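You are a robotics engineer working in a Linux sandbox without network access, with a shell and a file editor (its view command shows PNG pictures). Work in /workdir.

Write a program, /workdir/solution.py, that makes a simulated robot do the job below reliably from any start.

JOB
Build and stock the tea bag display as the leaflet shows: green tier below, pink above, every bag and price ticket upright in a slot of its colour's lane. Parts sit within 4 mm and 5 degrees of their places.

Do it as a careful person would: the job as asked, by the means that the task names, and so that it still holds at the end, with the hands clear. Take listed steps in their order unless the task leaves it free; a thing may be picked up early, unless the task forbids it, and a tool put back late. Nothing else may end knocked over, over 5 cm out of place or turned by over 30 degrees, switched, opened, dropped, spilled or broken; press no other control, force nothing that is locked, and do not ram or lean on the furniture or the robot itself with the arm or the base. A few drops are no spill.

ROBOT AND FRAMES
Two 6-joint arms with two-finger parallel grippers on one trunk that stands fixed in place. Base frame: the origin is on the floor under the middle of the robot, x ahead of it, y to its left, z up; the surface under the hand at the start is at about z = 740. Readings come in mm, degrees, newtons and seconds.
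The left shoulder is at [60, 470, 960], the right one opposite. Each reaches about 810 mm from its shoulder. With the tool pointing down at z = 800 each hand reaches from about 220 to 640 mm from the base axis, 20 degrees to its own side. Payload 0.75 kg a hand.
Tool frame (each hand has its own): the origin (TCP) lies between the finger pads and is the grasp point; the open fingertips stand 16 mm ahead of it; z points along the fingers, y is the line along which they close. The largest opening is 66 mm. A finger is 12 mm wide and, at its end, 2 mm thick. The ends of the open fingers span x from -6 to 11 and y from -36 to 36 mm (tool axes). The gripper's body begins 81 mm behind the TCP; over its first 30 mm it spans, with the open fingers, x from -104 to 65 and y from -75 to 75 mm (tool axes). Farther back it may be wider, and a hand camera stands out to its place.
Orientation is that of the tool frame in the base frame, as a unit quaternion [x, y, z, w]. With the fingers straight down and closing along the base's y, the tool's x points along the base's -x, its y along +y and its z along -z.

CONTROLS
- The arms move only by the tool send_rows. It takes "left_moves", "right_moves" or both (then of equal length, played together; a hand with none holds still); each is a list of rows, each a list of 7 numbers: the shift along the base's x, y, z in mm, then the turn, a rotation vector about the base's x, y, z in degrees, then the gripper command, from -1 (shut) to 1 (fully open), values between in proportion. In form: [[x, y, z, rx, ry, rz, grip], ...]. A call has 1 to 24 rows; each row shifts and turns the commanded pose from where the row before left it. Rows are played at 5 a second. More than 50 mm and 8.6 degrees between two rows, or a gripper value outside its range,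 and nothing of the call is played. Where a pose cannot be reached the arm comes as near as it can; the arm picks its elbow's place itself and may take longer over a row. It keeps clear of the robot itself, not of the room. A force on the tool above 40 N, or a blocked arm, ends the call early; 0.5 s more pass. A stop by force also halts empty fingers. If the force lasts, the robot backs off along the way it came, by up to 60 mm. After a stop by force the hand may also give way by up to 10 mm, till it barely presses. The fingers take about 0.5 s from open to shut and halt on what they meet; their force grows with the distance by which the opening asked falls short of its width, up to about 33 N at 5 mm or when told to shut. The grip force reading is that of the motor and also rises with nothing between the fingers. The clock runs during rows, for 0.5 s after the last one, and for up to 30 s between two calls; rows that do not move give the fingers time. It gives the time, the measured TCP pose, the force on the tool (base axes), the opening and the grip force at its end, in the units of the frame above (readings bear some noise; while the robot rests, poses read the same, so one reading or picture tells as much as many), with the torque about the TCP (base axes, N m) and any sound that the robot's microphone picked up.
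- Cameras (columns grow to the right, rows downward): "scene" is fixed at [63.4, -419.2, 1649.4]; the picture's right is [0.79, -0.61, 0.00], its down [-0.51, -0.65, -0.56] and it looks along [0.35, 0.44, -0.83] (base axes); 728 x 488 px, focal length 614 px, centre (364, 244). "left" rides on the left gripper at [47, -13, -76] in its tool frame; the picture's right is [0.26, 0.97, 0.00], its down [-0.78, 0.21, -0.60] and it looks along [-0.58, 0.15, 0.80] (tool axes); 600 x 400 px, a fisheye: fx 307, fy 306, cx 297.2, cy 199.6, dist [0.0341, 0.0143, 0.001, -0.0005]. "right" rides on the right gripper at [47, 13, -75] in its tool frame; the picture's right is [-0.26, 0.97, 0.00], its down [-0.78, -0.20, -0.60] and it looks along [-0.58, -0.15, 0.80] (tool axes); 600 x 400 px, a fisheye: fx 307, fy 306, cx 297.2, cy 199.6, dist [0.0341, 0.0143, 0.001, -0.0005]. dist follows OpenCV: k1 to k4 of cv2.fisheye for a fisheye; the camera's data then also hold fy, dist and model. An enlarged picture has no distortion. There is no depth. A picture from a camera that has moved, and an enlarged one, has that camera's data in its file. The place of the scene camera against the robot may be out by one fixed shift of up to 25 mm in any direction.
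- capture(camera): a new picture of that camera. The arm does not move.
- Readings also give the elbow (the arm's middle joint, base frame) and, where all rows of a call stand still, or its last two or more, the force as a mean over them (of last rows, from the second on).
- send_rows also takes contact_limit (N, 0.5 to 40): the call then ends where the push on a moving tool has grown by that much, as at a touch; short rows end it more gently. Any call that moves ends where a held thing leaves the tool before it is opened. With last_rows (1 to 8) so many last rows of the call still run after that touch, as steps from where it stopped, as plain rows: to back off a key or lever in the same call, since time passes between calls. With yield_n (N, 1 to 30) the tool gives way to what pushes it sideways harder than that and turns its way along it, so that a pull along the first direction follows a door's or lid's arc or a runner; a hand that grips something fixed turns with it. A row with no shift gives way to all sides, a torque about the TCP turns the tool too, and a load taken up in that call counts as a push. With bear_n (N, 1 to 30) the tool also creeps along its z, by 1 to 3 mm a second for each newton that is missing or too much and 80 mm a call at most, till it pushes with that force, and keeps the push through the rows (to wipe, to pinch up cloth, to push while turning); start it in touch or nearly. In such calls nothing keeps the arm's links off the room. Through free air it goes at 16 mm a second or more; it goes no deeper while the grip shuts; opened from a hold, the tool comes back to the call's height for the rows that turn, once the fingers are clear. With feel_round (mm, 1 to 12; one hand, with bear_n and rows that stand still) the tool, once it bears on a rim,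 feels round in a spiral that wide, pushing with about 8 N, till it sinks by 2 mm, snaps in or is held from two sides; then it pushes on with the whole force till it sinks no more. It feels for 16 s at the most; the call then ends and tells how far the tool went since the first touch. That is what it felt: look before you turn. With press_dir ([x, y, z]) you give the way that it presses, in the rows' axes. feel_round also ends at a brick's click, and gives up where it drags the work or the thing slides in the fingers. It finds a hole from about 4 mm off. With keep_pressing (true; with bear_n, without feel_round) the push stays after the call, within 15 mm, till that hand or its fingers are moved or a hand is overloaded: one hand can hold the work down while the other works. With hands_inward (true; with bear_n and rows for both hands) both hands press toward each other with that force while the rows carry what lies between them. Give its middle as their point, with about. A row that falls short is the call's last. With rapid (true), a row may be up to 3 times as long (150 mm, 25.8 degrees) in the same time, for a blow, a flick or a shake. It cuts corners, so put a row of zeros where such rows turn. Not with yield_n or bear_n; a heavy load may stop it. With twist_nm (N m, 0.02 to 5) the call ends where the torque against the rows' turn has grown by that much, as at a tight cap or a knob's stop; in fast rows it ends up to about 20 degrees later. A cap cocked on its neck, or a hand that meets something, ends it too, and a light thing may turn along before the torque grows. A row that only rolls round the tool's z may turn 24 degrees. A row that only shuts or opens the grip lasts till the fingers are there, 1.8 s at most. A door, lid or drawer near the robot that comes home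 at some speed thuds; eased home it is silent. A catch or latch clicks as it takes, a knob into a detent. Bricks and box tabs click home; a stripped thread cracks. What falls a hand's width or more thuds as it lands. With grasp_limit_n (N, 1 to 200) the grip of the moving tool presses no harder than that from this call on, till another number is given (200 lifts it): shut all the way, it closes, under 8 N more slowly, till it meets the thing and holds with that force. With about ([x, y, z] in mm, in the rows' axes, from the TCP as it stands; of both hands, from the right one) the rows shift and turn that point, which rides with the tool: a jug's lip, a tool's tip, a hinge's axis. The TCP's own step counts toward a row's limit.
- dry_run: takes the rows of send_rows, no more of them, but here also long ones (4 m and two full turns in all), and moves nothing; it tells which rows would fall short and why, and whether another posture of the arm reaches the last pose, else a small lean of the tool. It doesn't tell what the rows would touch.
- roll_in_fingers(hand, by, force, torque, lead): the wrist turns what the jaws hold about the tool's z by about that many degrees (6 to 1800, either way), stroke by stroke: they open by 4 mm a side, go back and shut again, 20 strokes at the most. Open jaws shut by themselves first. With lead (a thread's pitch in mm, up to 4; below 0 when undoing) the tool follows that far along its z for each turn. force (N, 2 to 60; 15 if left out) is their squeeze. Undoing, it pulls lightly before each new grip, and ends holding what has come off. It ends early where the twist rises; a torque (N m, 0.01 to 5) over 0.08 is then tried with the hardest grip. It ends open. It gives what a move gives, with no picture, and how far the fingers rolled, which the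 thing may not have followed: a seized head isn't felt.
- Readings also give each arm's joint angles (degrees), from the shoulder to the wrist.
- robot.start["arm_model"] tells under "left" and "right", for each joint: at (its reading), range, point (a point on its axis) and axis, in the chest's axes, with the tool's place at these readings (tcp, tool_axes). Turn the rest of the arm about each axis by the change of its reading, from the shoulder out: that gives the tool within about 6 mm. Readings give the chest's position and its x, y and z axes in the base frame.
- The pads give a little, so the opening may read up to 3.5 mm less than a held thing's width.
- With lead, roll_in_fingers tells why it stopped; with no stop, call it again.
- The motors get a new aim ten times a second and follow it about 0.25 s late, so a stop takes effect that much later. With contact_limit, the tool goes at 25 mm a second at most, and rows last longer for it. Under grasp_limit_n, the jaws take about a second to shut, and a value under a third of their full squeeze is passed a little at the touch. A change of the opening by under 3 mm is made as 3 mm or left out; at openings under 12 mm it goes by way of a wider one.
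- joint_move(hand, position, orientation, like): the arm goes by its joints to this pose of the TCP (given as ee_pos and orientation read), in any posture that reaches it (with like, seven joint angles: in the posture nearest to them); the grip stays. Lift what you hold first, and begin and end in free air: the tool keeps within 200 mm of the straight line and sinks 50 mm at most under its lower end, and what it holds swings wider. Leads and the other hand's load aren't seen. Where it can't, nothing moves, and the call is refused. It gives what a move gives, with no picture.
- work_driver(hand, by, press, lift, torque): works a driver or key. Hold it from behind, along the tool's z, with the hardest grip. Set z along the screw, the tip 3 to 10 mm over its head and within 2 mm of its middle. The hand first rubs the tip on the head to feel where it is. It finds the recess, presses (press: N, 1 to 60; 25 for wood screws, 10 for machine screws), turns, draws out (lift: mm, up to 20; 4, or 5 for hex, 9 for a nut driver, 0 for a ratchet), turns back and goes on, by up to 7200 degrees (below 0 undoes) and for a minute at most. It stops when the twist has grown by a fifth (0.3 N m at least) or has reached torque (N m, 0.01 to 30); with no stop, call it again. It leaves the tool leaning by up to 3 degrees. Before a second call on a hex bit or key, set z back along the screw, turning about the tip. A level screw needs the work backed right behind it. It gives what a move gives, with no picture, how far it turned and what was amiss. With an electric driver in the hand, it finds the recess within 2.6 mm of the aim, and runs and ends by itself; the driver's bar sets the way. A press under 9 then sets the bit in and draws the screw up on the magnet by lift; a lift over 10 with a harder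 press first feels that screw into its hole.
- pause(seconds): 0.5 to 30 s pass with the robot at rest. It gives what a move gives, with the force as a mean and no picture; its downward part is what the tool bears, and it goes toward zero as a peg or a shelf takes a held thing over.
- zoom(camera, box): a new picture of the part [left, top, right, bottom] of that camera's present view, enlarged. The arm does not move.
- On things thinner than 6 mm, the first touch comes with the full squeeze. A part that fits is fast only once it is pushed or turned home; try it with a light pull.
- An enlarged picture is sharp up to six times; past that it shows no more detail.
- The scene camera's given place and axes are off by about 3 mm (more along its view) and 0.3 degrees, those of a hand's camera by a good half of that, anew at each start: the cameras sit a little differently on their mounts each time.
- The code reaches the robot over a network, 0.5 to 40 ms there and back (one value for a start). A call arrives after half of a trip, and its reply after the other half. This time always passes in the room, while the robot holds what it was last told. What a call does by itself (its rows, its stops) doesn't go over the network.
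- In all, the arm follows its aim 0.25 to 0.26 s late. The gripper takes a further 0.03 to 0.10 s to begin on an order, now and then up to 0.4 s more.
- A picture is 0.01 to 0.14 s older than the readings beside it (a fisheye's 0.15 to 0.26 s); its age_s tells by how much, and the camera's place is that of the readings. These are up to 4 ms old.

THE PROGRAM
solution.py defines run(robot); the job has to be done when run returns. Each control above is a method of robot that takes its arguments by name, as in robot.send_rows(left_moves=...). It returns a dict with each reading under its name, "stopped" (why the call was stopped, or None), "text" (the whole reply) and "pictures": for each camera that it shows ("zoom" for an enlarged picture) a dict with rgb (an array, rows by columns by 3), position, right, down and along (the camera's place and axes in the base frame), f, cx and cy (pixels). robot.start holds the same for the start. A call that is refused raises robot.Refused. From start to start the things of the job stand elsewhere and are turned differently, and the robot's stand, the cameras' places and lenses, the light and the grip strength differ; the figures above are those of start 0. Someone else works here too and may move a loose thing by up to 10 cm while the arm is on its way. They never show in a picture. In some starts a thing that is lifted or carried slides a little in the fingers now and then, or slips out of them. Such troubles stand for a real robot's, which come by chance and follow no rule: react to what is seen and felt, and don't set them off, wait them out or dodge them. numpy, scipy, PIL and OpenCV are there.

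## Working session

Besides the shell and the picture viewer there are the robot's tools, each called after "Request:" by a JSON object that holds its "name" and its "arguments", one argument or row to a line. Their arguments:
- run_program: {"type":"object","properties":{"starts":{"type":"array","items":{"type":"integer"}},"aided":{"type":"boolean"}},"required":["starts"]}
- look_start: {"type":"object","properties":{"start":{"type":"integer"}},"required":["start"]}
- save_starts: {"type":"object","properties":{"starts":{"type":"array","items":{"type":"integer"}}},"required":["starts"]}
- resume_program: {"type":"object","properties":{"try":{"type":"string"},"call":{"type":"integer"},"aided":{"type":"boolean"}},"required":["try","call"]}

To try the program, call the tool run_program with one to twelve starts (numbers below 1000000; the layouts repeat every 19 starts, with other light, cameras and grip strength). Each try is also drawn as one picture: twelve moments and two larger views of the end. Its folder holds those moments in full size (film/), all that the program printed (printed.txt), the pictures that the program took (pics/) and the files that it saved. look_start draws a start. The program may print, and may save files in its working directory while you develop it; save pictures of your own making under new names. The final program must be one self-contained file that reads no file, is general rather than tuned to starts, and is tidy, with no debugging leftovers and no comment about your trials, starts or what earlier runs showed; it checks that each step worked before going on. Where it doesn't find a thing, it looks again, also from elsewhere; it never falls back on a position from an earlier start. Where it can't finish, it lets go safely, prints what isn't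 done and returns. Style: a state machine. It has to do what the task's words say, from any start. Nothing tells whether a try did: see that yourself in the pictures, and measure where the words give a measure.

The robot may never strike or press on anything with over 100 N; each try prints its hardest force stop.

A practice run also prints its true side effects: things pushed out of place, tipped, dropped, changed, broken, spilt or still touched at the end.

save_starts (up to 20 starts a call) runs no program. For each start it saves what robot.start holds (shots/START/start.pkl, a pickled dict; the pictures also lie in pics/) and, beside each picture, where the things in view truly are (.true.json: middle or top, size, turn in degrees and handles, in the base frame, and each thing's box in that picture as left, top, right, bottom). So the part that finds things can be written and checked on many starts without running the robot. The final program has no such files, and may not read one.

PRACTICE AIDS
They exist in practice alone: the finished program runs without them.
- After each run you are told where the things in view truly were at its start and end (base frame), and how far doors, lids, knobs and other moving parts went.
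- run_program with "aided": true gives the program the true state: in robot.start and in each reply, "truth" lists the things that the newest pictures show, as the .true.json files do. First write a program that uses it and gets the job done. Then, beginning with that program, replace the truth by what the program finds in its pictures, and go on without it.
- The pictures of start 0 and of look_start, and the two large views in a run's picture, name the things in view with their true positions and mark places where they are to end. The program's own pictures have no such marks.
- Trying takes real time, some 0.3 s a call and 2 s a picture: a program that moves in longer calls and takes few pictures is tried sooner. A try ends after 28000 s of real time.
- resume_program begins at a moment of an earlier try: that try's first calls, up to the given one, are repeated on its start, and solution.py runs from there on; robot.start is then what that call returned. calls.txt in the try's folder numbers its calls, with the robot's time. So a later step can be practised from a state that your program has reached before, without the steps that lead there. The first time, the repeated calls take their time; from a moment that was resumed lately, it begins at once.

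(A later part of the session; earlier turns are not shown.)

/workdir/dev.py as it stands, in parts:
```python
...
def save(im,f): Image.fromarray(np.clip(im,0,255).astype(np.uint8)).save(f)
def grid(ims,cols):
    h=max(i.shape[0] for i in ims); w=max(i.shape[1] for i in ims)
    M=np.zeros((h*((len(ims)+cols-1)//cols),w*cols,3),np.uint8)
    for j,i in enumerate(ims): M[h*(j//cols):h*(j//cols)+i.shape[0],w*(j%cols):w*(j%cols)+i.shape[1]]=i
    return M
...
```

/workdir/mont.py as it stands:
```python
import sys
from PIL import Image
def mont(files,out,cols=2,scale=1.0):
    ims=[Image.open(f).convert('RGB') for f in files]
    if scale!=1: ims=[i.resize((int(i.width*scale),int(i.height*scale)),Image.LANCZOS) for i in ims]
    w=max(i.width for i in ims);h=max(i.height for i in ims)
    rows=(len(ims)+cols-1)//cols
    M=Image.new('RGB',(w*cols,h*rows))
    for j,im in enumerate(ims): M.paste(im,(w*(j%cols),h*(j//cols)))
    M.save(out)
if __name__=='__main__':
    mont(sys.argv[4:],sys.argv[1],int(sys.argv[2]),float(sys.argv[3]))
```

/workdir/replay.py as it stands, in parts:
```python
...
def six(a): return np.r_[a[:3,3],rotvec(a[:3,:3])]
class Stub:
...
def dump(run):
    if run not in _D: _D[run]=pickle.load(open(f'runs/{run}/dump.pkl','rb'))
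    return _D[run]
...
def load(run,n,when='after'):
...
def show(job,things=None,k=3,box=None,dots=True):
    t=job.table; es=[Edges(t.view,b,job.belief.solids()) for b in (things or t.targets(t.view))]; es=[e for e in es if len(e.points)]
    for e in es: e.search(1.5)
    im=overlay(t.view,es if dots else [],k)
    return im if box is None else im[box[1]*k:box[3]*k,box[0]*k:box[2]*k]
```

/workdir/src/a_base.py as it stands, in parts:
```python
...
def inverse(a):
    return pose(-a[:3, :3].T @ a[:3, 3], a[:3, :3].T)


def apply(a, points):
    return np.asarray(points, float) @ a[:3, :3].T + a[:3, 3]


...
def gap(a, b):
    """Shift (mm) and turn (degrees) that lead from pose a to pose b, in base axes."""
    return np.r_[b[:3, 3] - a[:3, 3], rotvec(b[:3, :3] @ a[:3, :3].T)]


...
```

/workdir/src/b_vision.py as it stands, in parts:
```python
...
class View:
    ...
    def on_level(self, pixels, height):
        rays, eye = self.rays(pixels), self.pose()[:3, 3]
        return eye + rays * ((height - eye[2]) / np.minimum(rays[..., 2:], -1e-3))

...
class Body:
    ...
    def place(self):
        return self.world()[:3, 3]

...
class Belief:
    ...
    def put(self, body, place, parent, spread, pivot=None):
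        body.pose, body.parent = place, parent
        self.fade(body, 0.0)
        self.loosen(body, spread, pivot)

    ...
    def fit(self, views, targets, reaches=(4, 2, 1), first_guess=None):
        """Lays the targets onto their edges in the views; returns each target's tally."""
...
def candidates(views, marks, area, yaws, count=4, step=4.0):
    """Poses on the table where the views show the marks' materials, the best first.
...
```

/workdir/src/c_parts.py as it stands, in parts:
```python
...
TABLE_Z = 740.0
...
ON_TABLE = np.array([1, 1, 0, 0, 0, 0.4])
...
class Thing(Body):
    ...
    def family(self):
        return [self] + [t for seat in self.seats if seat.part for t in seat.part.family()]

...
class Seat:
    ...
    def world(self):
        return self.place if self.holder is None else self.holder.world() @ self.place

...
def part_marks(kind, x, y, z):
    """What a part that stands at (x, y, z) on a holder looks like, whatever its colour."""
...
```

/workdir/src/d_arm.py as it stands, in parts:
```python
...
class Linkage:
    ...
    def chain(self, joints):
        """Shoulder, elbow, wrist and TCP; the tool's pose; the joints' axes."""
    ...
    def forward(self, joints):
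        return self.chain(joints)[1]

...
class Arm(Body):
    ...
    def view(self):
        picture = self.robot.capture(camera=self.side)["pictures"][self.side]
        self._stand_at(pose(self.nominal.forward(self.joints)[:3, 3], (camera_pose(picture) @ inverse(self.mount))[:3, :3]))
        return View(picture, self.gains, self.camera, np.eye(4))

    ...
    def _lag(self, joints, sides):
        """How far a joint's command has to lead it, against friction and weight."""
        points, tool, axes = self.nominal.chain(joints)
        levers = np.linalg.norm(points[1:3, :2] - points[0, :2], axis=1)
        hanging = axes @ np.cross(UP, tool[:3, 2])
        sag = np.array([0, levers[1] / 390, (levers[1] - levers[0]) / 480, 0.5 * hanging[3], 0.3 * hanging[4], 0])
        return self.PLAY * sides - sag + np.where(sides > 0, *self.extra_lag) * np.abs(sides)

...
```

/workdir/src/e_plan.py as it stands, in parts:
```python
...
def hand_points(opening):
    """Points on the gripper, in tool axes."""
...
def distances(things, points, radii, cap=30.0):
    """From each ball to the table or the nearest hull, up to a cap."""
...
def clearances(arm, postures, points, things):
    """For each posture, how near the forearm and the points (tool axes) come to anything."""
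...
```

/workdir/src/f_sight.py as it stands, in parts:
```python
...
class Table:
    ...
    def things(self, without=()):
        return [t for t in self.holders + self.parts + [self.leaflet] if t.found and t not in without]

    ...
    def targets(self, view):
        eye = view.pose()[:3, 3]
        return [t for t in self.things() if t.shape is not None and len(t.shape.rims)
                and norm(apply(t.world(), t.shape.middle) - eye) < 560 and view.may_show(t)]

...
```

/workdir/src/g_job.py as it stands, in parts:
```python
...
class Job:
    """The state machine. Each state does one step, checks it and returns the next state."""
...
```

```bash
cd /workdir; for n in 0 1 2 5 10; do python3 brief.py 017_start$n | grep -E "ticket|REPLY|^    !|real|tier" | cut -c1-220; done; tail -30 runs/017_start5/log.txt | grep -v "^#" | cut -c1-220
```

```text
r pink tier t34 o-11: GR... 29.9
l green tier t28: GR.. 29.9 AL. IN [-0.1 -0.5 2.6] V16 [133 164] seat [-0.4 -0.3 -0. 0. 0. -0.2] AL. IN [0.5 0.1 4.3] V18 [214 285] seat [0.1 -0.2 0. 0. 0. -0. ]
l pink tier t28: V61 [176 237] seat [0.1 -0. -0. 0. 0. -0.1] GR.. 29.9 AL... IN [0.8 -0.5 -0.3] [0.9 -1.8 3.] V64 [187 262] seat [-0.1 -0.5 -0.3 0.2 0.1 -0. ]
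l blue price ticket t22: V89 [31 31] seat [0.4 -0.1 -0. -0. 0. -0.1] GR..... 2.0 AL.. IN [0. -1.5 5.3] [-0.6 -1.1 0.8] V92 [29 32] seat [0.1 0. 0. -0. -0.1 -0.3]
l red price ticket t22: V93 [31 32] seat [0.3 0.1 -0. -0. 0.1 -0. ] GR.... 2.0 AL.. IN [0.1 -1.3 1.3] [0.4 -0.4 1.3] V96 [18 24] seat [2.7 -0. -0.1 0. 1.9 -1.2]
l yellow price ticket t15: V97 [0 30] seat [-0.1 0. -0. -0. -0. 0. ] GR... 2.0 AL.... IN [0.6 -1. 2.6] [-0.5 -0.9 0.8] V100 [19 28] seat [2. 0. -0.1 -0. 1.4 -0.3] *finish c473
real 797.0730633735657 cpu 57.356389748
l pink tier t28: GR.. 29.8
r green tier t22 o-11: GR... 30.0 AL IN [-2.5 -2.1 3.4] V15 [173 219] seat [-1.5 -1.3 0. 0. 0. 0.1] AL IN [1.8 -0.1 4.6] V17 [164 207] seat [0.4 0.2 -0. 0. 0. -0.4]
r pink tier t22: V59 [214 251] seat [0.4 0.9 -0. 0. 0. -0.5] GR. 29.8 AL. IN [-0.5 0.3 -2.8] [0.8 2.2 2.7] V62 [204 229] seat [0.1 0.5 -0.3 -0.1 0.1 -0. ]
l blue price ticket t22: V87 [31 31] seat [0.7 -0.1 -0. 0. 0. 0.1] GR. 2.1 AL. IN [-0.8 -0.1 1.] [-0.2 -0.3 3.2] V90 [30 30] seat [-0.9 -0. 0.1 -0. -0.8 -0.9]
l red price ticket t15: V91 [29 31] seat [0.4 -0. -0. -0. -0. -0.1] GR. 2.1 AL.... IN [-0.8 0.5 -1.4] [0.8 -0.4 1.] V94 [30 33] seat [-0.3 0.2 0. -0.1 -0.2 -0.6]
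l yellow price ticket t15: V95 [29 33] seat [0.9 0.1 -0. -0. 0.1 0.1] GR. 2.1 AL. IN [-0.8 0. 0.3] [0.4 -0. 1.4] V98 [29 31] seat [-0.5 0.1 0.1 -0. -0.6 -0.7] *finish c462
real 785.3588309288025 cpu 56.813918103
r pink tier t28: GR.... 29.8
l green tier t40 o11: GR. 30.0 AL IN [0.8 -1.7 5.7] V25 [122 161] seat [0.6 -1.3 0. 0. 0. 0.1] AL IN [0.5 1.9 6.5] V27 [172 224] seat [-0.4 1.5 -0. 0. 0. -0. ]
l pink tier t28: V68 [202 271] seat [-0.6 1.2 -0. 0. 0. 0. ] GR. 29.8 AL.... IN [-0.8 -0.1 0.9] [-1. -1.1 5.] V71 [221 297] seat [0.3 0.2 0.6 -0.1 0.3 0. ]
l blue price ticket t22: V98 [29 30] seat [0.8 0.2 -0. -0. -0. -0.1] GR.. 2.0 AL.... IN [-0.1 -2.1 6.6] [0.5 -6.4 13.3]
    !Trouble('the blue price ticket did not go in')
real 747.2989287376404 cpu 53.689779244
r pink tier t15: GR.... 29.8
l green tier t22: GR.. 29.8 AL IN [0.6 0.3 4.3] V25 [132 165] seat [-0.2 0.1 -0. 0. 0. -0.5] AL IN [-0.2 -0.2 3.9] V27 [209 254] seat [0.3 1.4 0. 0. 0. -0.1]
l pink tier t22: V28 [241 300] seat [0.4 0.9 0. 0. 0. -0.1] GR.. 29.8 AL IN [-1.1 -0.2 2.1] [1. -1.1 3.7] V31 [238 316] seat [0.8 -0.9 0. 0. 0. -0. ]
l pink tier t22: V77 [250 315] seat [0.5 -0.7 -0. 0. 0. -0. ] GR.. 29.8 AL. IN [-0.2 0.4 -1.8] [-0.5 -2.1 4.] V80 [199 257] seat [-0. 0.1 -0.1 -0.1 0.2 0. ]
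    !Trouble('the yellow tea bag did not go in')
real 781.6133425235748 cpu 59.493201469
l pink tier t22: GR.. 29.7
r green tier t28 o-72: GR....
    !Trouble('the fingers missed the green tier')
real 83.39002346992493 cpu 9.169808989
   look 103 c476 0.2s hand [ 0.2 -0.5 -0.5  0.1 -0.2  0. ] all [225 275] part [32 37] inhand [-0.  -0.  -4.2  0.4 -0.1 -0. ] sd [0.5 1.  0.5] 
   move c477 l by [-4.6  2.8 -4.7] off [ 3.9 -1.7  1.7 -0.4 -0.3 -0.2] f [ 6.9 -8.7  2.7] o 7.5 
   move c478 l by [-3.8  1.7 -1.7] off [ 2.1 -2.   4.4 -0.5 -0.5 -0.1] f [ 2.4 -2.5 -1.5] o 7.5 
   move c479 l by [-2.1  2.  -4.4] off [ 1.6 -2.3  5.6 -0.8 -0.4 -0.2] f [ 4.7 -4.6 -0.7] o 7.5 
   move c480 l by [-1.6  2.3 -5.6] off [ 1.2 -1.1  6.8 -0.6 -0.6 -0.1] f [-0.1  0.9 -2.8] o 7.5 
   look 104 c481 0.2s hand [-0.1 -0.1  0.2  0.1 -0.  -0.1] all [241 276] part [34 36] inhand [-0.  -0.  -4.1  0.4 -0.1 -0. ] sd [0.5 0.9 0.5] 
   move c482 l by [-1.1  1.1 -7.1] off [ 1.1 -4.1 -1.1 -0.1  0.4 -0.2] f [0.1 0.6 0.6] o 7.5 
   move c483 l by [-1.1  4.   1.1] off [ 2.4 -2.4  4.6 -0.5 -0.4  0.2] f [  8.1 -10.    3.1] o 7.5 
   move c484 l by [-2.4  2.4 -4.6] off [ 2.  -2.4  5.6 -0.8 -0.9 -0.5] f [ 7.5 -9.3  2.8] o 7.5 
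   move c485 l by [-2.   2.3 -5.6] off [ 0.4 -3.1  1.9 -0.4 -0.  -0.3] f [ 2.4 -2.7  2.8] o 7.5 
  insert c485
   move c486 l by [ -0.4   3.  -14. ] off [ 6.  -0.5 11.3 -1.2 -1.  -0.2] f [ 6.4 -9.   5.5] o 7.5 
!Trouble('the yellow tea bag did not go in')
left [-0.42 -0.32  0.44  1.72 -0.07  0.66 -0.22  1.69 -0.8   0.03  0.39 -0.89] [-0.9  0.1  1.1  0.1 -0.1  0.2] [[-0.08 -0.8   0.8   0.21 -0.74  0.11]
 [-0.55 -0.73  0.8   0.21 -0.75 -0.41]]
right [-1.04 -0.12  0.    2.53  1.25  0.35 -0.12 -2.69 -1.24  0.56  0.37 -0.62] [-1.2  0.9  1.6  0.2  0.  -0. ] [[ 0.19 -0.8   0.62 -0.21 -0.58 -0.03]
 [-0.14 -0.11  0.8  -0.13 -0.36 -0.14]]
real 781.6133425235748 cpu 59.493201469
```

View /workdir/runs/017_start0/film.png

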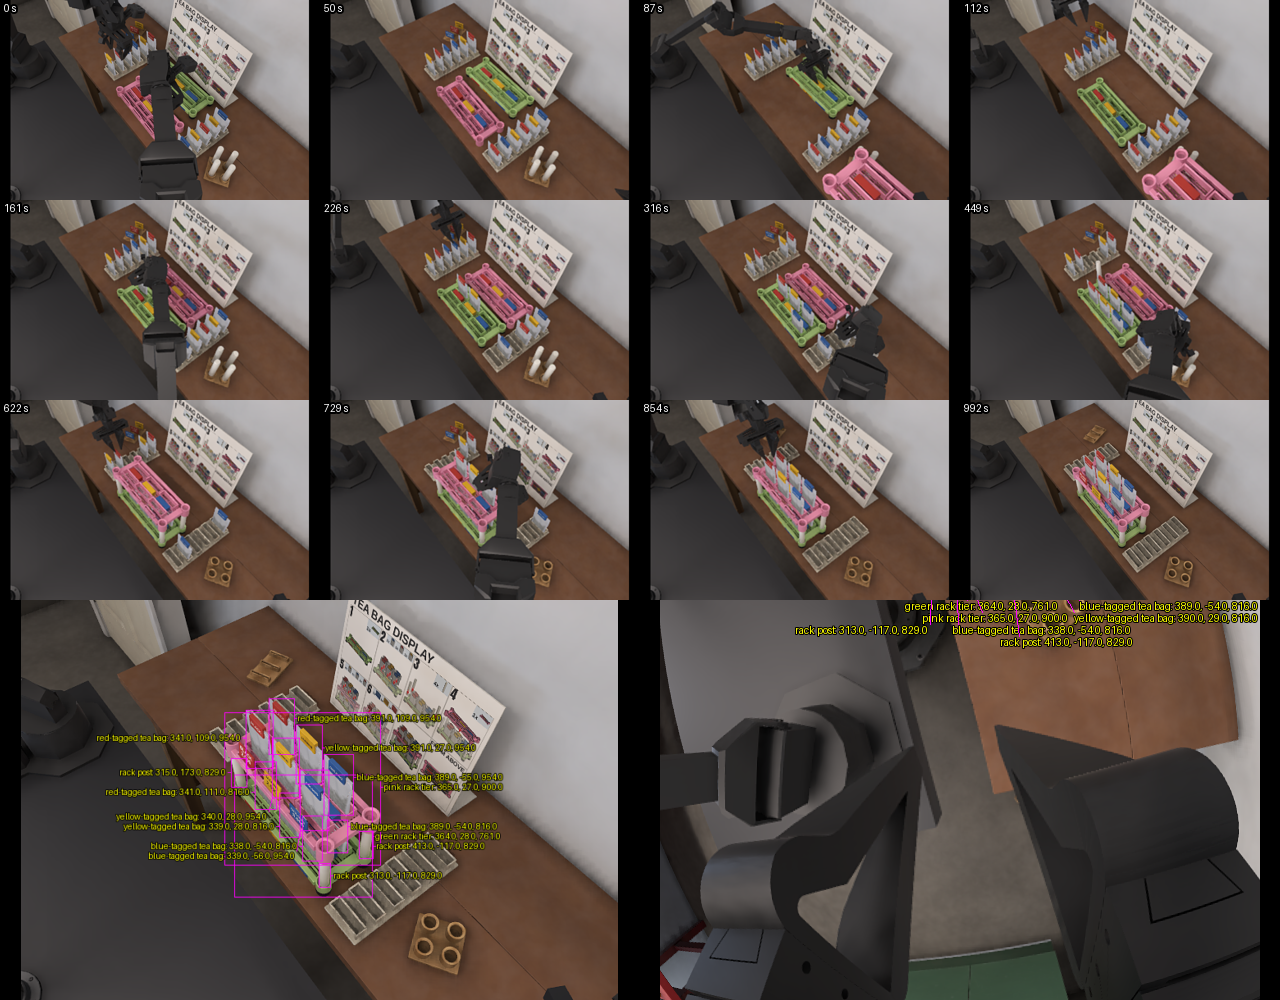

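```bash
cd /workdir; grep -n "^TASK" runs/017_start5/log.txt | tail -1; tac runs/017_start5/log.txt | sed '/^TASK/q' | tac | grep -v "^#" | head -18 | cut -c1-200; echo; tac runs/017_start2/log.txt | sed '/^TASK/q' | tac | grep -v "^#" | head -26| cut -c1-200; echo;  tac runs/017_start10/log.txt | sed '/^TASK/q' | tac | grep -v "^#" | cut -c1-200 | head -12; grep -E "located|look" runs/017_start3/log.txt | cut -c1-170
```

```text
556:TASK left yellow tea bag from [310.8 313.3 746.1] to [352.   37.1 900.6] Grip(tilt=15, camera_above=True, offset=0) cost 3.2 t=972.1
TASK left yellow tea bag from [310.8 313.3 746.1] to [352.   37.1 900.6] Grip(tilt=15, camera_above=True, offset=0) cost 3.2 t=972.1
   move c464 r by [ -83.7 -457.4   84.6] off [-0.7  3.9 -0.4 -0.4 -0.4 -0. ] f [ 5.7 -1.4  3. ] o 28.3 
   move c465 l by [  40.5 -181.6 -249.2] off [ 1.4 -0.9  1.  -0.1 -0.4  0.5] f [1.3 1.4 1.6] o 27.6 
   look 101 c466 0.1s hand [-0.3  0.2 -0.1  0.2  0.  -0.1] all [175 175] part [51 51] seat [-0.4  0.1  0.1 -0.  -0.6 -0.2] 
  grasp c466
   move c467 l by [ -0.8   0.8 -32.9] off [ 1.1  1.2  2.   0.2 -0.7  0.5] f [ 1.8 -1.9  2.8] o 27.6 
   move c468 l by [-1.2 -1.2 -2. ] off [ 2.3  0.7  0.8  0.  -0.3  0.3] f [-3.6  0.6  0.8] o 27.6 
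   move c469 l by [-2.4 -0.7 -0.8] off [-0.8 -1.9 -0.1  0.2 -0.  -0.3] f [0.5 1.1 1.6] o 27.6 
   move c470 l by [0.8 1.9 0.1] off [ 1.1 -0.4  4.4 -0.2 -0.8 -0.1] f [ 1.7 -2.2 -1.4] o 27.6 
   opening 7.6 17.3
  lift c471
   move c472 l by [ 0.  0. 32.] off [ 2.  -0.8  2.  -0.1 -0.4  0.1] f [-0.5  0.2 -3.6] o 7.6 
   look 102 c473 0.1s hand [-0.3  0.1 -0.   0.2  0.1 -0.1] all [183 199] part [32 32] inhand [-0.  -0.  -4.3  0.4 -0.  -0. ] sd [0.5 1.  0.6] BAD yellow price ticket[ 6 20]
  carry c473
   move c475 l by [  38.9 -275.5  149.6] off [ 3.8 -1.9  0.  -0.5  0.4 -0.5] f [  7.9 -10.    2.9] o 7.5 
  align c475
   look 103 c476 0.2s hand [ 0.2 -0.5 -0.5  0.1 -0.2  0. ] all [225 275] part [32 37] inhand [-0.  -0.  -4.2  0.4 -0.1 -0. ] sd [0.5 1.  0.5] 
   move c477 l by [-4.6  2.8 -4.7] off [ 3.9 -1.7  1.7 -0.4 -0.3 -0.2] f [ 6.9 -8.7  2.7] o 7.5 

TASK left blue price ticket from [520.5 381.9 746. ] to [308.3 -83.8 908.4] Grip(tilt=22, camera_above=True, offset=0) cost 7.2 t=887.5
   move c421 l by [ 177.4  298.5 -218.9] off [-0.4 -0.5  1.   0.2 -0.  -0.1] f [ 2.  -0.5  2.9] o 13.2 
   look 98 c422 0.1s hand [ 0.8  0.1  1.  -0.  -0.2 -0. ] all [204 210] part [29 30] seat [ 0.8  0.2 -0.  -0.  -0.  -0.1] 
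  grasp c422
   move c423 l by [ -0.4   0.6 -28.2] off [-0.5  1.6  0.4  0.2  0.   0.1] f [ 1.1 -0.1  3.2] o 13.2 
   move c424 l by [ 0.7 -1.6 -0.3] off [-0.6 -0.7 -0.9  0.3 -0.1 -0.2] f [-7.1  2.2  2.3] o 13.2 
   opening 2.0 17.4
  lift c425
   move c426 l by [ 0.  0. 26.] off [-0.5  1.  -0.4  0.2  0.2  0.5] f [-1.1 -0.9 -5.7] o 2.0 
   look 99 c427 0.1s hand [ 0.2  0.   0.4 -0.  -0.2 -0.1] all [202 210] part [11 17] inhand [ 0.1  2.2 -0.2 -0.  -0.   0.1] sd [0.3 0.6 0.7] 
  carry c427
   move c429 l by [-211.8 -465.8  157.9] off [ 0.6 -2.6 -1.8  0.1 -0.1 -0.7] f [  7.6 -15.3   2.2] o 2.0 
  align c429
   look 100 c430 0.2s hand [-0.4 -0.5 -1.3 -0.1 -0.   0.1] all [152 168] part [ 8 18] inhand [ 0.1  2.3 -0.3 -0.  -0.1  0.2] sd [0.3 0.5 0.7] BAD blue price ticket[ 8 18]
   move c431 l by [ 0.5  3.  -0.8] off [ 3.3 -1.1  1.3 -0.3  0.3  0.2] f [  7.  -14.9   2.2] o 2.0 
   move c432 l by [-3.3  1.  -1.4] off [ 4.3 -1.2  5.1 -0.7 -0.2  0.2] f [  8.3 -14.6   1.9] o 2.0 
   move c433 l by [-4.4  1.1 -5.2] off [ 1.9 -1.8  4.9 -0.7 -0.2  0.2] f [  8.2 -13.7   2.6] o 2.0 
   move c434 l by [-2.   1.8 -4.9] off [ 2.  -1.7  6.2 -0.7 -0.3  0.2] f [ 6.9 -9.6  1.3] o 2.0 
  insert c434
   move c435 l by [ -2.    1.7 -14. ] off [-0.1 -2.1  6.6 -1.  -0.3  0. ] f [ 4.9 -8.7  0.9] o 2.0 
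   move c436 l by [  0.    2.1 -14. ] off [ 0.5 -6.4 13.3 -2.  -0.5 -0.1] f [ 3.7 -5.  11. ] o 2.0 
!Trouble('the blue price ticket did not go in')
left [ 0.36  0.2   0.01 -2.51 -0.16  0.39  0.3   0.57 -1.66  0.93  0.35  0.22] [-0.3 -0.6  0.4  0.1 -0.2 -0.2] [[ 0.06 -0.19  0.8   0.28 -0.33 -0.57]
 [-0.15 -0.8   0.68  0.26 -0.56 -0.42]]
right [ 0.17  0.14 -0.13  0.73 -2.37  2.53 -1.55 -0.28  0.22 -0.26  2.3  -1.25] [-0.4 -1.   1.1  0.  -0.1  0. ] [[-0.17 -0.71  0.47 -0.19 -0.24 -0.1 ]
 [-0.53  0.41  0.79 -0.02 -0.11 -0.44]]

TASK right green tier from [580.5 -41.6 740. ] to [420.2 -36.  740. ] Grip(tilt=28, camera_above=True, offset=-72) cost 23.8 t=80.3
   move c38 r by [ 317.4  386.4 -308.3] off [ 2.2 -0.5  2.3  0.1 -0.3 -0.1] f [-14.8  -8.1   1.7] o 43.0 
   look 12 c39 0.1s hand [-1.3  0.6  0.7  0.  -0.1 -0. ] all [152 173] part [148 165] seat [580.5 -41.4 740.    0.    0.    2.9] 
  grasp c39
   move c40 r by [ -0.8   0.1 -35. ] off [ 3.8  5.6 14.1  0.6 -1.4  0.2] f [9.7 4.5 9.1] o 43.0 
   move c41 r by [ -3.9  -5.5 -14.1] off [ 2.3  5.  13.3  0.3 -1.7  0.7] f [-9.4 -3.7 11.4] o 43.0 
   move c42 r by [ -2.3  -5.  -13.3] off [ 1.7  4.5 12.9  0.2 -1.2  0.6] f [-1.3 -0.3 14.3] o 43.0 
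   move c43 r by [ -1.7  -4.5 -12.9] off [ 3.7  4.2 13.1  0.3 -1.8  0.4] f [ 5.7  5.  15.9] o 43.0 
!Trouble('the fingers missed the green tier')
left [ 0.37 -0.2   0.14 -0.58 -0.03 -0.38 -0.56  1.1  -0.6  -0.98 -0.36  0.1 ] [ 0.4  0.2  0.5 -0.  -0.   0. ] [[-0.07 -0.06 -0.29  0.06 -0.08 -0.17]
 [ 0.13  0.33  0.29  0.06  0.11  0.12]]
right [-0.56  0.08  0.21  2.13  0.5  -0.91  0.55 -1.27  0.02 -0.81 -0.87 -0.27] [ 0.2  0.5 -0.2  0.  -0.1 -0.1] [[-0.    0.8   0.42  0.5  -0.18 -0.22]
   look 0 c4 0.0s hand [-0.   0.   0.   0.1 -0.  -0.1] all [0 0] 
   located pink tier [401.4 -47.7  -0.6] ['pink [140 153]']
   look 1 c6 0.1s hand [ 0.7  2.9  0.7  0.4 -1.1 -2.3] all [ 97 120] 
   look 2 c8 0.1s hand [ 0.8  1.5  0.1  0.4 -0.2  0.2] all [25 31] 
   located caddy [500.4 199.    3.7] ['None [93 98]', 'yellow [22 22]', 'red [14 21]', 'blue [21 25]', 'blue [19 20]', 'yellow [17 17]', 'red [11 17]']
   look 3 c10 0.0s hand [ 1.  -1.3 -0.4  0.3 -0.3 -0.3] all [63 65] 
   look 4 c12 0.0s hand [-0.  -0.  -0.   0.1 -0.  -0.1] all [0 0] 
   look 5 c15 0.3s hand [-2.1 -5.4 -9.  -1.4  1.   1.1] all [196 233] 
   look 6 c17 0.1s hand [ 1.9  4.   0.1 -0.2 -1.3  0.5] all [141 160] 
   located green tier [569.  -66.9   0.9] ['green [166 181]']
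   located caddy [ 491.7 -297.3    1.8] ['None [92 94]', 'red [16 17]', 'blue [10 15]', 'yellow [17 18]', 'red [14 15]', 'yellow [20 20]', 'blue [24 24]']
   look 7 c19 0.1s hand [ 1.4  1.1 -0.9 -0.3 -0.1 -0. ] all [264 277] 
   look 8 c21 0.1s hand [ 0.2  0.3 -0.3 -0.  -0.   0.1] all [165 172] 
   look 9 c23 0.0s hand [ 0.2  0.  -0.2 -0.   0.1  0.1] all [61 64] 
   look 10 c26 0.1s hand [ 0.6 -1.6  0.3 -0.1 -0.2 -0.4] all [266 279] 
   look 11 c28 0.1s hand [ 0.5 -0.4  0.2 -0.2 -0.2 -0.1] all [381 408] 
   look 12 c30 0.1s hand [ 0.2 -0.2 -0.4  0.1 -0.1 -0. ] all [255 287] BAD red tea bag[ 9 17]
   look 13 c32 0.0s hand [ 0.  -0.  -0.   0.1 -0.1 -0.1] all [0 0] 
   look 14 c34 0.0s hand [-0.4  0.2 -0.2  0.3  0.  -0.1] all [59 59] 
   located ticket stand [526.4 333.3 -27. ] ['None [0 0]', 'blue [16 16]', 'red [15 17]', 'yellow [16 17]']
   look 15 c37 0.1s hand [-0.3  0.4 -0.2  0.3 -0.   0.2] all [280 298] 
   look 16 c39 0.2s hand [-0.5 -1.1  0.5  0.1  0.1 -0.2] all [507 586] BAD caddy[ 8 25]
   look 17 c41 0.1s hand [-0.   0.2 -0.   0.1 -0.  -0. ] all [318 378] 
   look 18 c43 0.1s hand [ 0.2 -0.1 -0.  -0.1  0.   0.1] all [16 17] 
   look 19 c45 0.1s hand [-0.7  0.3 -0.8 -0.1  0.1  0. ] all [204 209] 
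```

```bash
cd /workdir/runs; ls 017_start5/pics | tail -4; python3 ../mont.py /tmp/m.png 3 1 017_start5/L10[1234].jpg 017_start2/L10[01].jpg
```

```text
540_scene.json
540_scene.png
541_left.json
541_left.png
```

View /tmp/m.png

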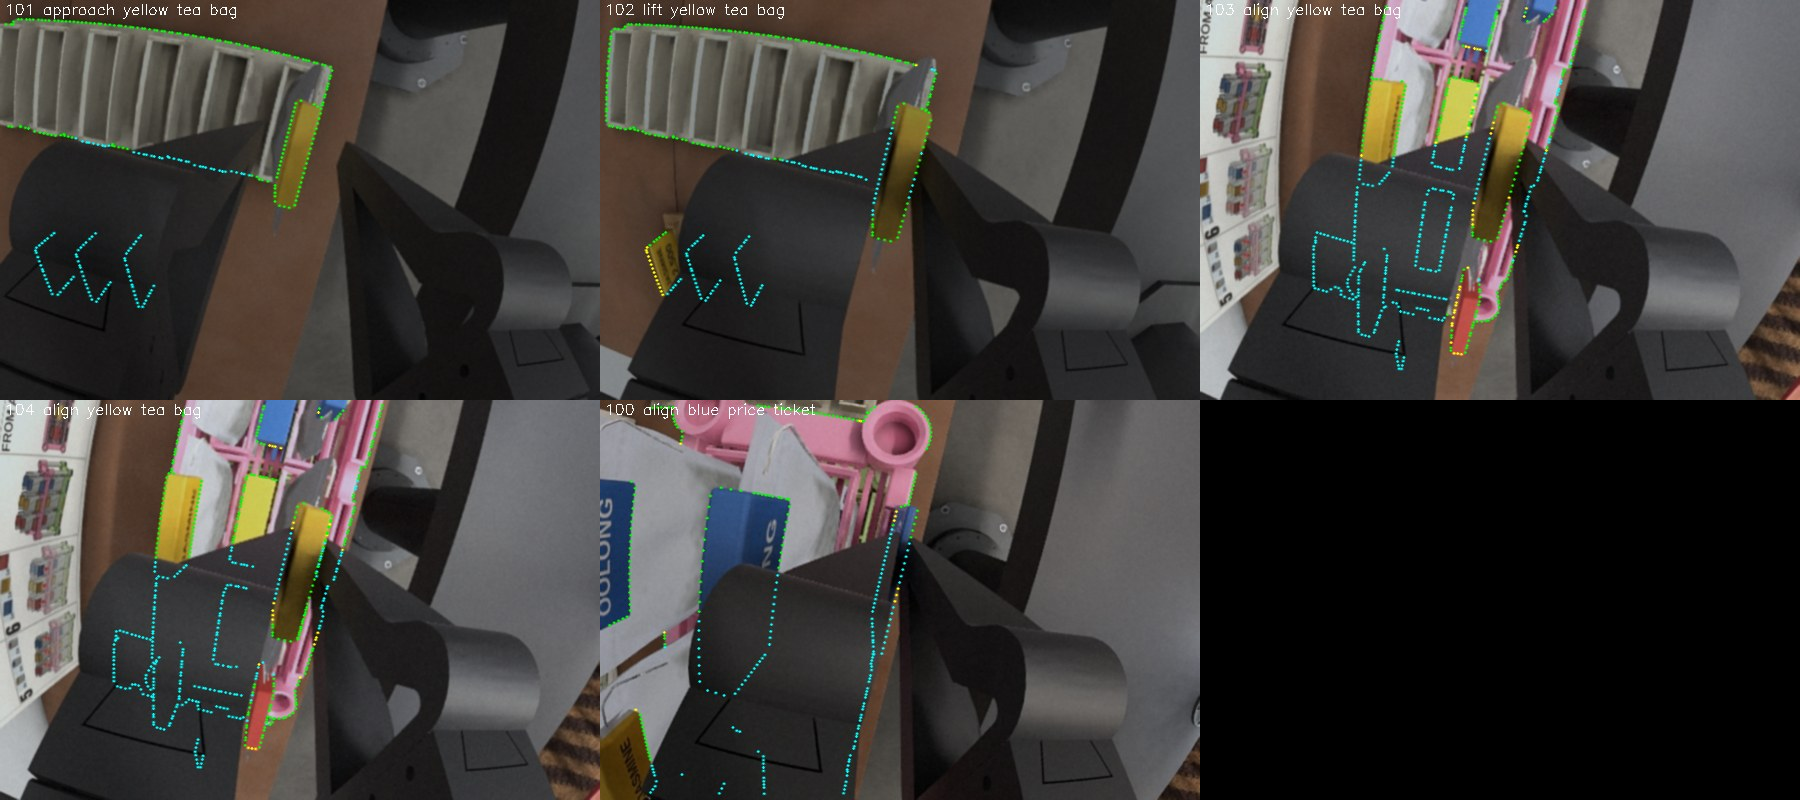

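```bash
cd /workdir; cat > /tmp/a.py <<'E'
from replay import *
np.set_printoptions(precision=1)
for run in ('017_start5','017_start2'):
    D=dump(run); job=Job(Stub(D['start']))
    for arm in job.arms[:1]:
        M=[m for m in D['moves'] if m['side']==arm.side and m['free']]
        R=[]; 
        for m in M:
            pred=m['q']+arm._lag(m['q'],m['sides'])
            R.append(np.r_[m['cmd']-pred, gap(arm.nominal.forward(pred),arm.nominal.forward(m['cmd']))])
        R=np.array(R); print(run,arm.side,len(R))
        for i in range(0,len(R),12): print(i,np.median(R[i:i+12],0),R[i:i+12,:6].std(0))
E
./py /tmp/a.py
```

```text
017_start5 left 111
0 [-0.   0.4 -0.2  0.   0.1  0.   1.3  0.4 -0.7 -0.1  0.2  0. ] [0.1 0.3 0.2 0.1 0.2 0.1]
12 [-0.1  0.1 -0.3  0.1  0.1 -0.   0.8 -0.4  0.3 -0.2  0.1  0.1] [0.1 0.3 0.4 0.3 0.3 0.3]
24 [-0.1  0.   0.1 -0.  -0.1 -0.1  0.5  0.7 -1.6  0.  -0.   0.1] [0.1 0.3 0.5 0.2 0.3 0.2]
36 [-0.2  0.1  0.3  0.1 -0.3 -0.2  0.2  1.1 -1.9 -0.1  0.2  0.1] [0.1 0.3 0.5 0.2 0.2 0.2]
48 [-0.2 -0.3  0.7  0.1 -0.2 -0.2  0.3  2.  -2.5  0.1  0.2 -0. ] [0.1 0.5 0.6 0.2 0.3 0.3]
60 [-0.1 -0.3  0.6  0.1 -0.5 -0.2 -0.4  1.6 -2.2 -0.1 -0.   0.1] [0.2 0.4 0.5 0.2 0.3 0.4]
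72 [-0.2 -0.2  1.   0.1 -0.6  0.1 -1.2  2.  -2.   0.   0.2  0.4] [0.1 0.3 0.4 0.2 0.3 0.3]
84 [-0.3 -0.8  1.8  0.2 -1.  -0.1 -0.3  3.5 -3.  -0.1  0.2  0.4] [0.3 0.4 0.4 0.1 0.4 0.3]
96 [-0.2 -0.6  1.4  0.2 -0.8 -0.2 -1.5  2.9 -2.5 -0.1  0.   0.3] [0.2 0.5 0.6 0.3 0.3 0.5]
108 [-0.1 -1.   1.8  0.2 -1.  -0.1 -2.2  3.  -2.5 -0.1  0.2  0.1] [0.  0.2 0.2 0.1 0.2 0.2]
017_start2 left 103
0 [-0.1  0.3 -0.1  0.  -0.1 -0.1  0.9  1.1 -1.7 -0.  -0.   0. ] [0.1 0.4 0.2 0.1 0.1 0.2]
12 [-0.  -0.  -0.1 -0.  -0.   0.   0.   0.3 -0.5  0.   0.  -0. ] [0.1 0.3 0.3 0.2 0.2 0.2]
24 [-0.   0.   0.1 -0.1 -0.1  0.1 -0.3  0.3 -0.4  0.1 -0.1  0. ] [0.1 0.2 0.3 0.2 0.2 0.3]
36 [-0.  -0.   0.5  0.  -0.1  0.  -0.6  1.1 -1.5  0.2  0.2  0.1] [0.1 0.3 0.3 0.2 0.2 0.3]
48 [-0.  -0.4  0.7  0.  -0.3 -0.1 -0.   1.4 -1.4  0.   0.1  0.1] [0.1 0.5 0.3 0.2 0.3 0.2]
60 [-0.1 -0.3  0.4  0.  -0.2 -0.1 -0.5  0.9 -0.1 -0.1  0.   0. ] [0.1 0.2 0.2 0.2 0.3 0.2]
72 [-0.2 -0.5  0.9  0.2 -0.4 -0.2 -0.4  2.  -0.5 -0.1  0.1  0.1] [0.1 0.2 0.5 0.1 0.3 0.2]
84 [-0.2 -0.3  0.7  0.2 -0.3 -0.4 -1.   2.4 -0.7 -0.1  0.1  0.1] [0.2 0.4 0.4 0.2 0.2 0.2]
96 [ 0.  -0.8  1.8  0.2 -0.7 -0.6 -2.4  2.8 -1.3  0.1  0.  -0.3] [0.2 0.4 0.6 0.3 0.3 0.3]
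```

```bash
cd /workdir; cat > /tmp/a.py <<'E'
from replay import *
job,arm,part=load('017_start10',12); D=dump('017_start10')
q=D['moves'][-1]['q']; pts=hand_points(43); things=job.table.things([part])
tool=arm.link.forward(q); P=apply(tool,pts)
for t in things:
    d=distances([t],P,np.zeros(len(P)),40); 
    if d.min()<30 and t.name=='tea bag': print(t,t.place(),d.min(),pts[d.argmin()],clearances(arm,[q],pts[:1],[t])); print('bag top in tool',apply(inverse(tool)@t.world(),[(0,35,102),(0,21,106),(0,-21,106),(0,-35,102)]))
print(arm.link.chain(q)[0], part.place())
E
./py /tmp/a.py; ls runs/017_start10/pics | tail -4; python3 mont.py /tmp/m.png 3 0.9 runs/017_start3/L00[789].jpg runs/017_start3/L01[789].jpg $(ls runs/017_start10/pics/*scene.png | tail -1)  $(ls runs/017_start10/pics/*right.png | tail -1) runs/017_start3/pics/000_scene.png
```

```text
yellow tea bag [ 556.93 -302.49  746.01] 13.565653683770227 [-104.  -28. -125.] [30.]
bag top in tool [[-113.05  -38.81 -120.01]
 [-123.48  -39.11 -130.16]
 [-160.46  -40.44 -150.03]
 [-174.68  -41.02 -153.13]]
blue tea bag [ 602.95 -301.36  746.01] 11.893183976270224 [-104.      9.33 -125.  ] [30.]
bag top in tool [[-115.04    7.26 -119.46]
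 [-125.48    6.96 -129.6 ]
 [-162.47    5.62 -149.46]
 [-176.68    5.03 -152.56]]
[[  60.35 -471.47  959.82]
 [ 325.58 -336.76 1027.41]
 [ 587.77 -203.59  972.63]
 [ 587.94 -109.14  796.95]] [580.51 -41.35 740.  ]
059_scene.json
059_scene.png
060_right.json
060_right.png
```

View /tmp/m.png

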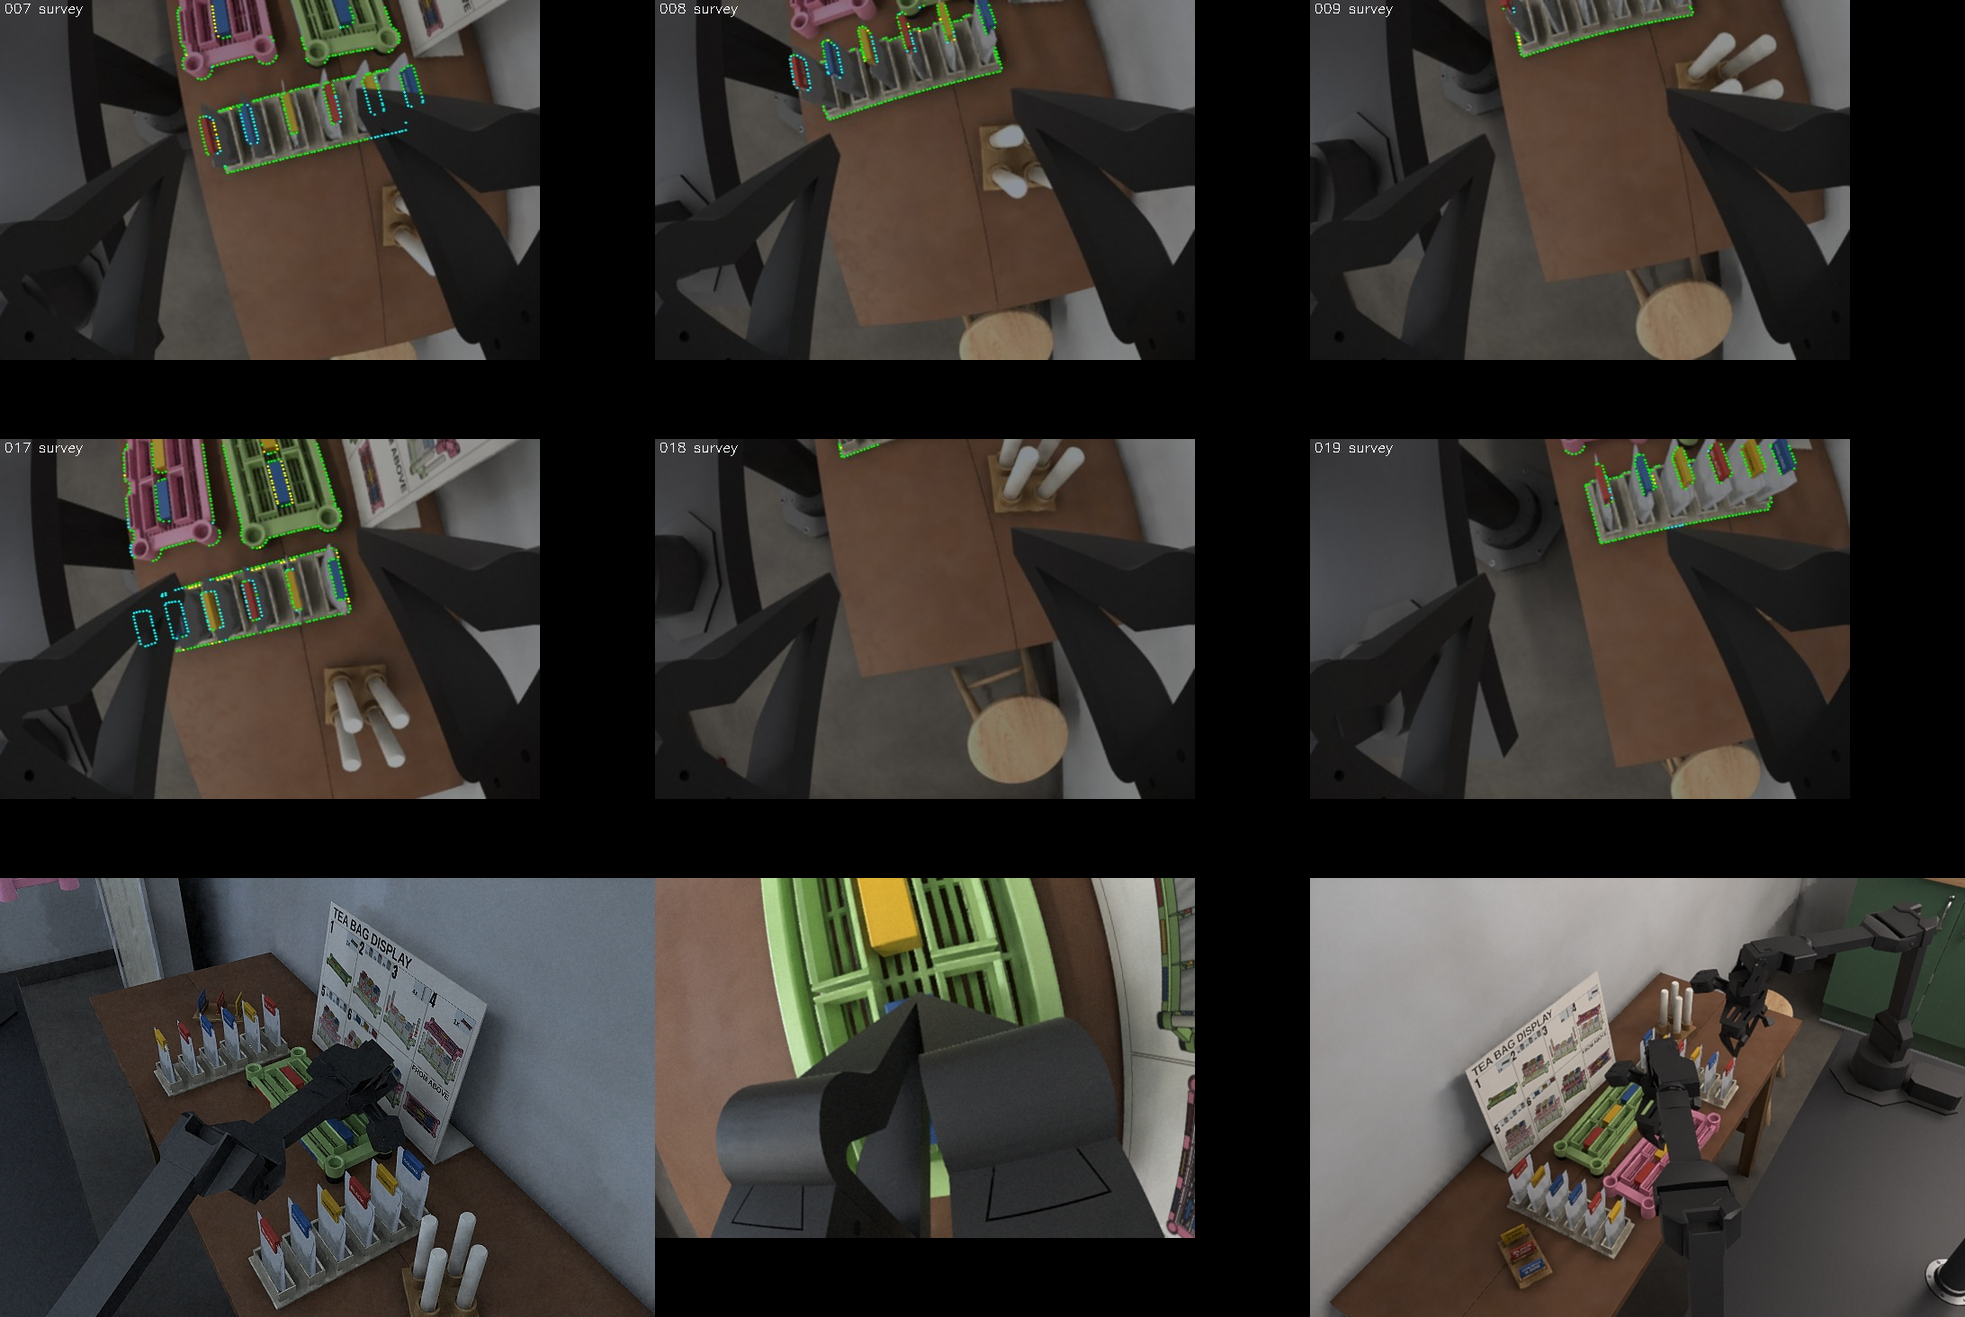

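```bash
cd /workdir; cat > /tmp/a.py <<'E'
from replay import *
ims=[]
for n in (8,9,17,18):
    job,arm,part=load('017_start3',n); t=job.table; holder=t.stores[2]; view=t.view
    marks = holder.marks + [mark for seat in holder.seats if seat.part for mark in part_marks(seat.kind, *seat.place[:3, 3])]
    x, y = view.on_level(view.centre, TABLE_Z)[:2]
    C=candidates([view], marks, (x - 260, x + 260, y - 300, y + 300), np.arange(-60, 61, 4), 3)
    print(n,[(round(s,2),six(p)[[0,1,5]]) for s,p in C],view.light)
    t.belief.put(holder,C[0][1],None,ON_TABLE*25)
    for th in holder.family(): th.found=True
    r=t.belief.fit([view],t.targets(view),(12,8,4,2)); print([r.get(th) for th in holder.family()],six(holder.pose))
    ims.append(show(job,k=1))
save(grid(ims,2),'/tmp/m.png')
E
./py /tmp/a.py
```

```text
8 [(0.74, array([ 650.58, -701.74,  -60.  ])), (0.73, array([ 670.58, -709.74,  -56.  ])), (0.72, array([ 302.58, -337.74,   28.  ]))] 347.03729248046875
[None, array([ 2, 11]), array([ 0, 28]), array([0, 9]), array([ 0, 11])] [ 659.03 -701.43  740.      0.      0.    -60.22]
9 [(0.72, array([ 618.29, -438.54,  -56.  ])), (0.71, array([ 318.29, -630.54,   16.  ])), (0.7, array([ 598.29, -794.54,  -60.  ]))] 341.68988037109375
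[None, array([3, 7]), array([ 0, 22]), array([ 0, 16]), array([26, 26])] [ 608.93 -443.18  740.      0.      0.    -41.18]
17 [(0.94, array([ 616.26, -465.33,    0.  ])), (0.81, array([ 612.26, -445.33,   -8.  ])), (0.74, array([ 692.26, -205.33,  -56.  ]))] 306.0680847167969
[None, array([22, 22]), array([6, 6]), array([24, 26]), array([16, 16])] [ 615.62 -461.38  740.      0.      0.     -7.64]
18 [(0.77, array([ 603.51, -472.62,    4.  ])), (0.76, array([ 607.51, -492.62,   40.  ])), (0.73, array([ 631.51, -468.62,   44.  ]))] 363.2882385253906
[None, array([7, 7]), array([1, 1]), array([23, 23]), array([7, 7])] [ 615.33 -464.98  740.      0.      0.     -7.67]
```

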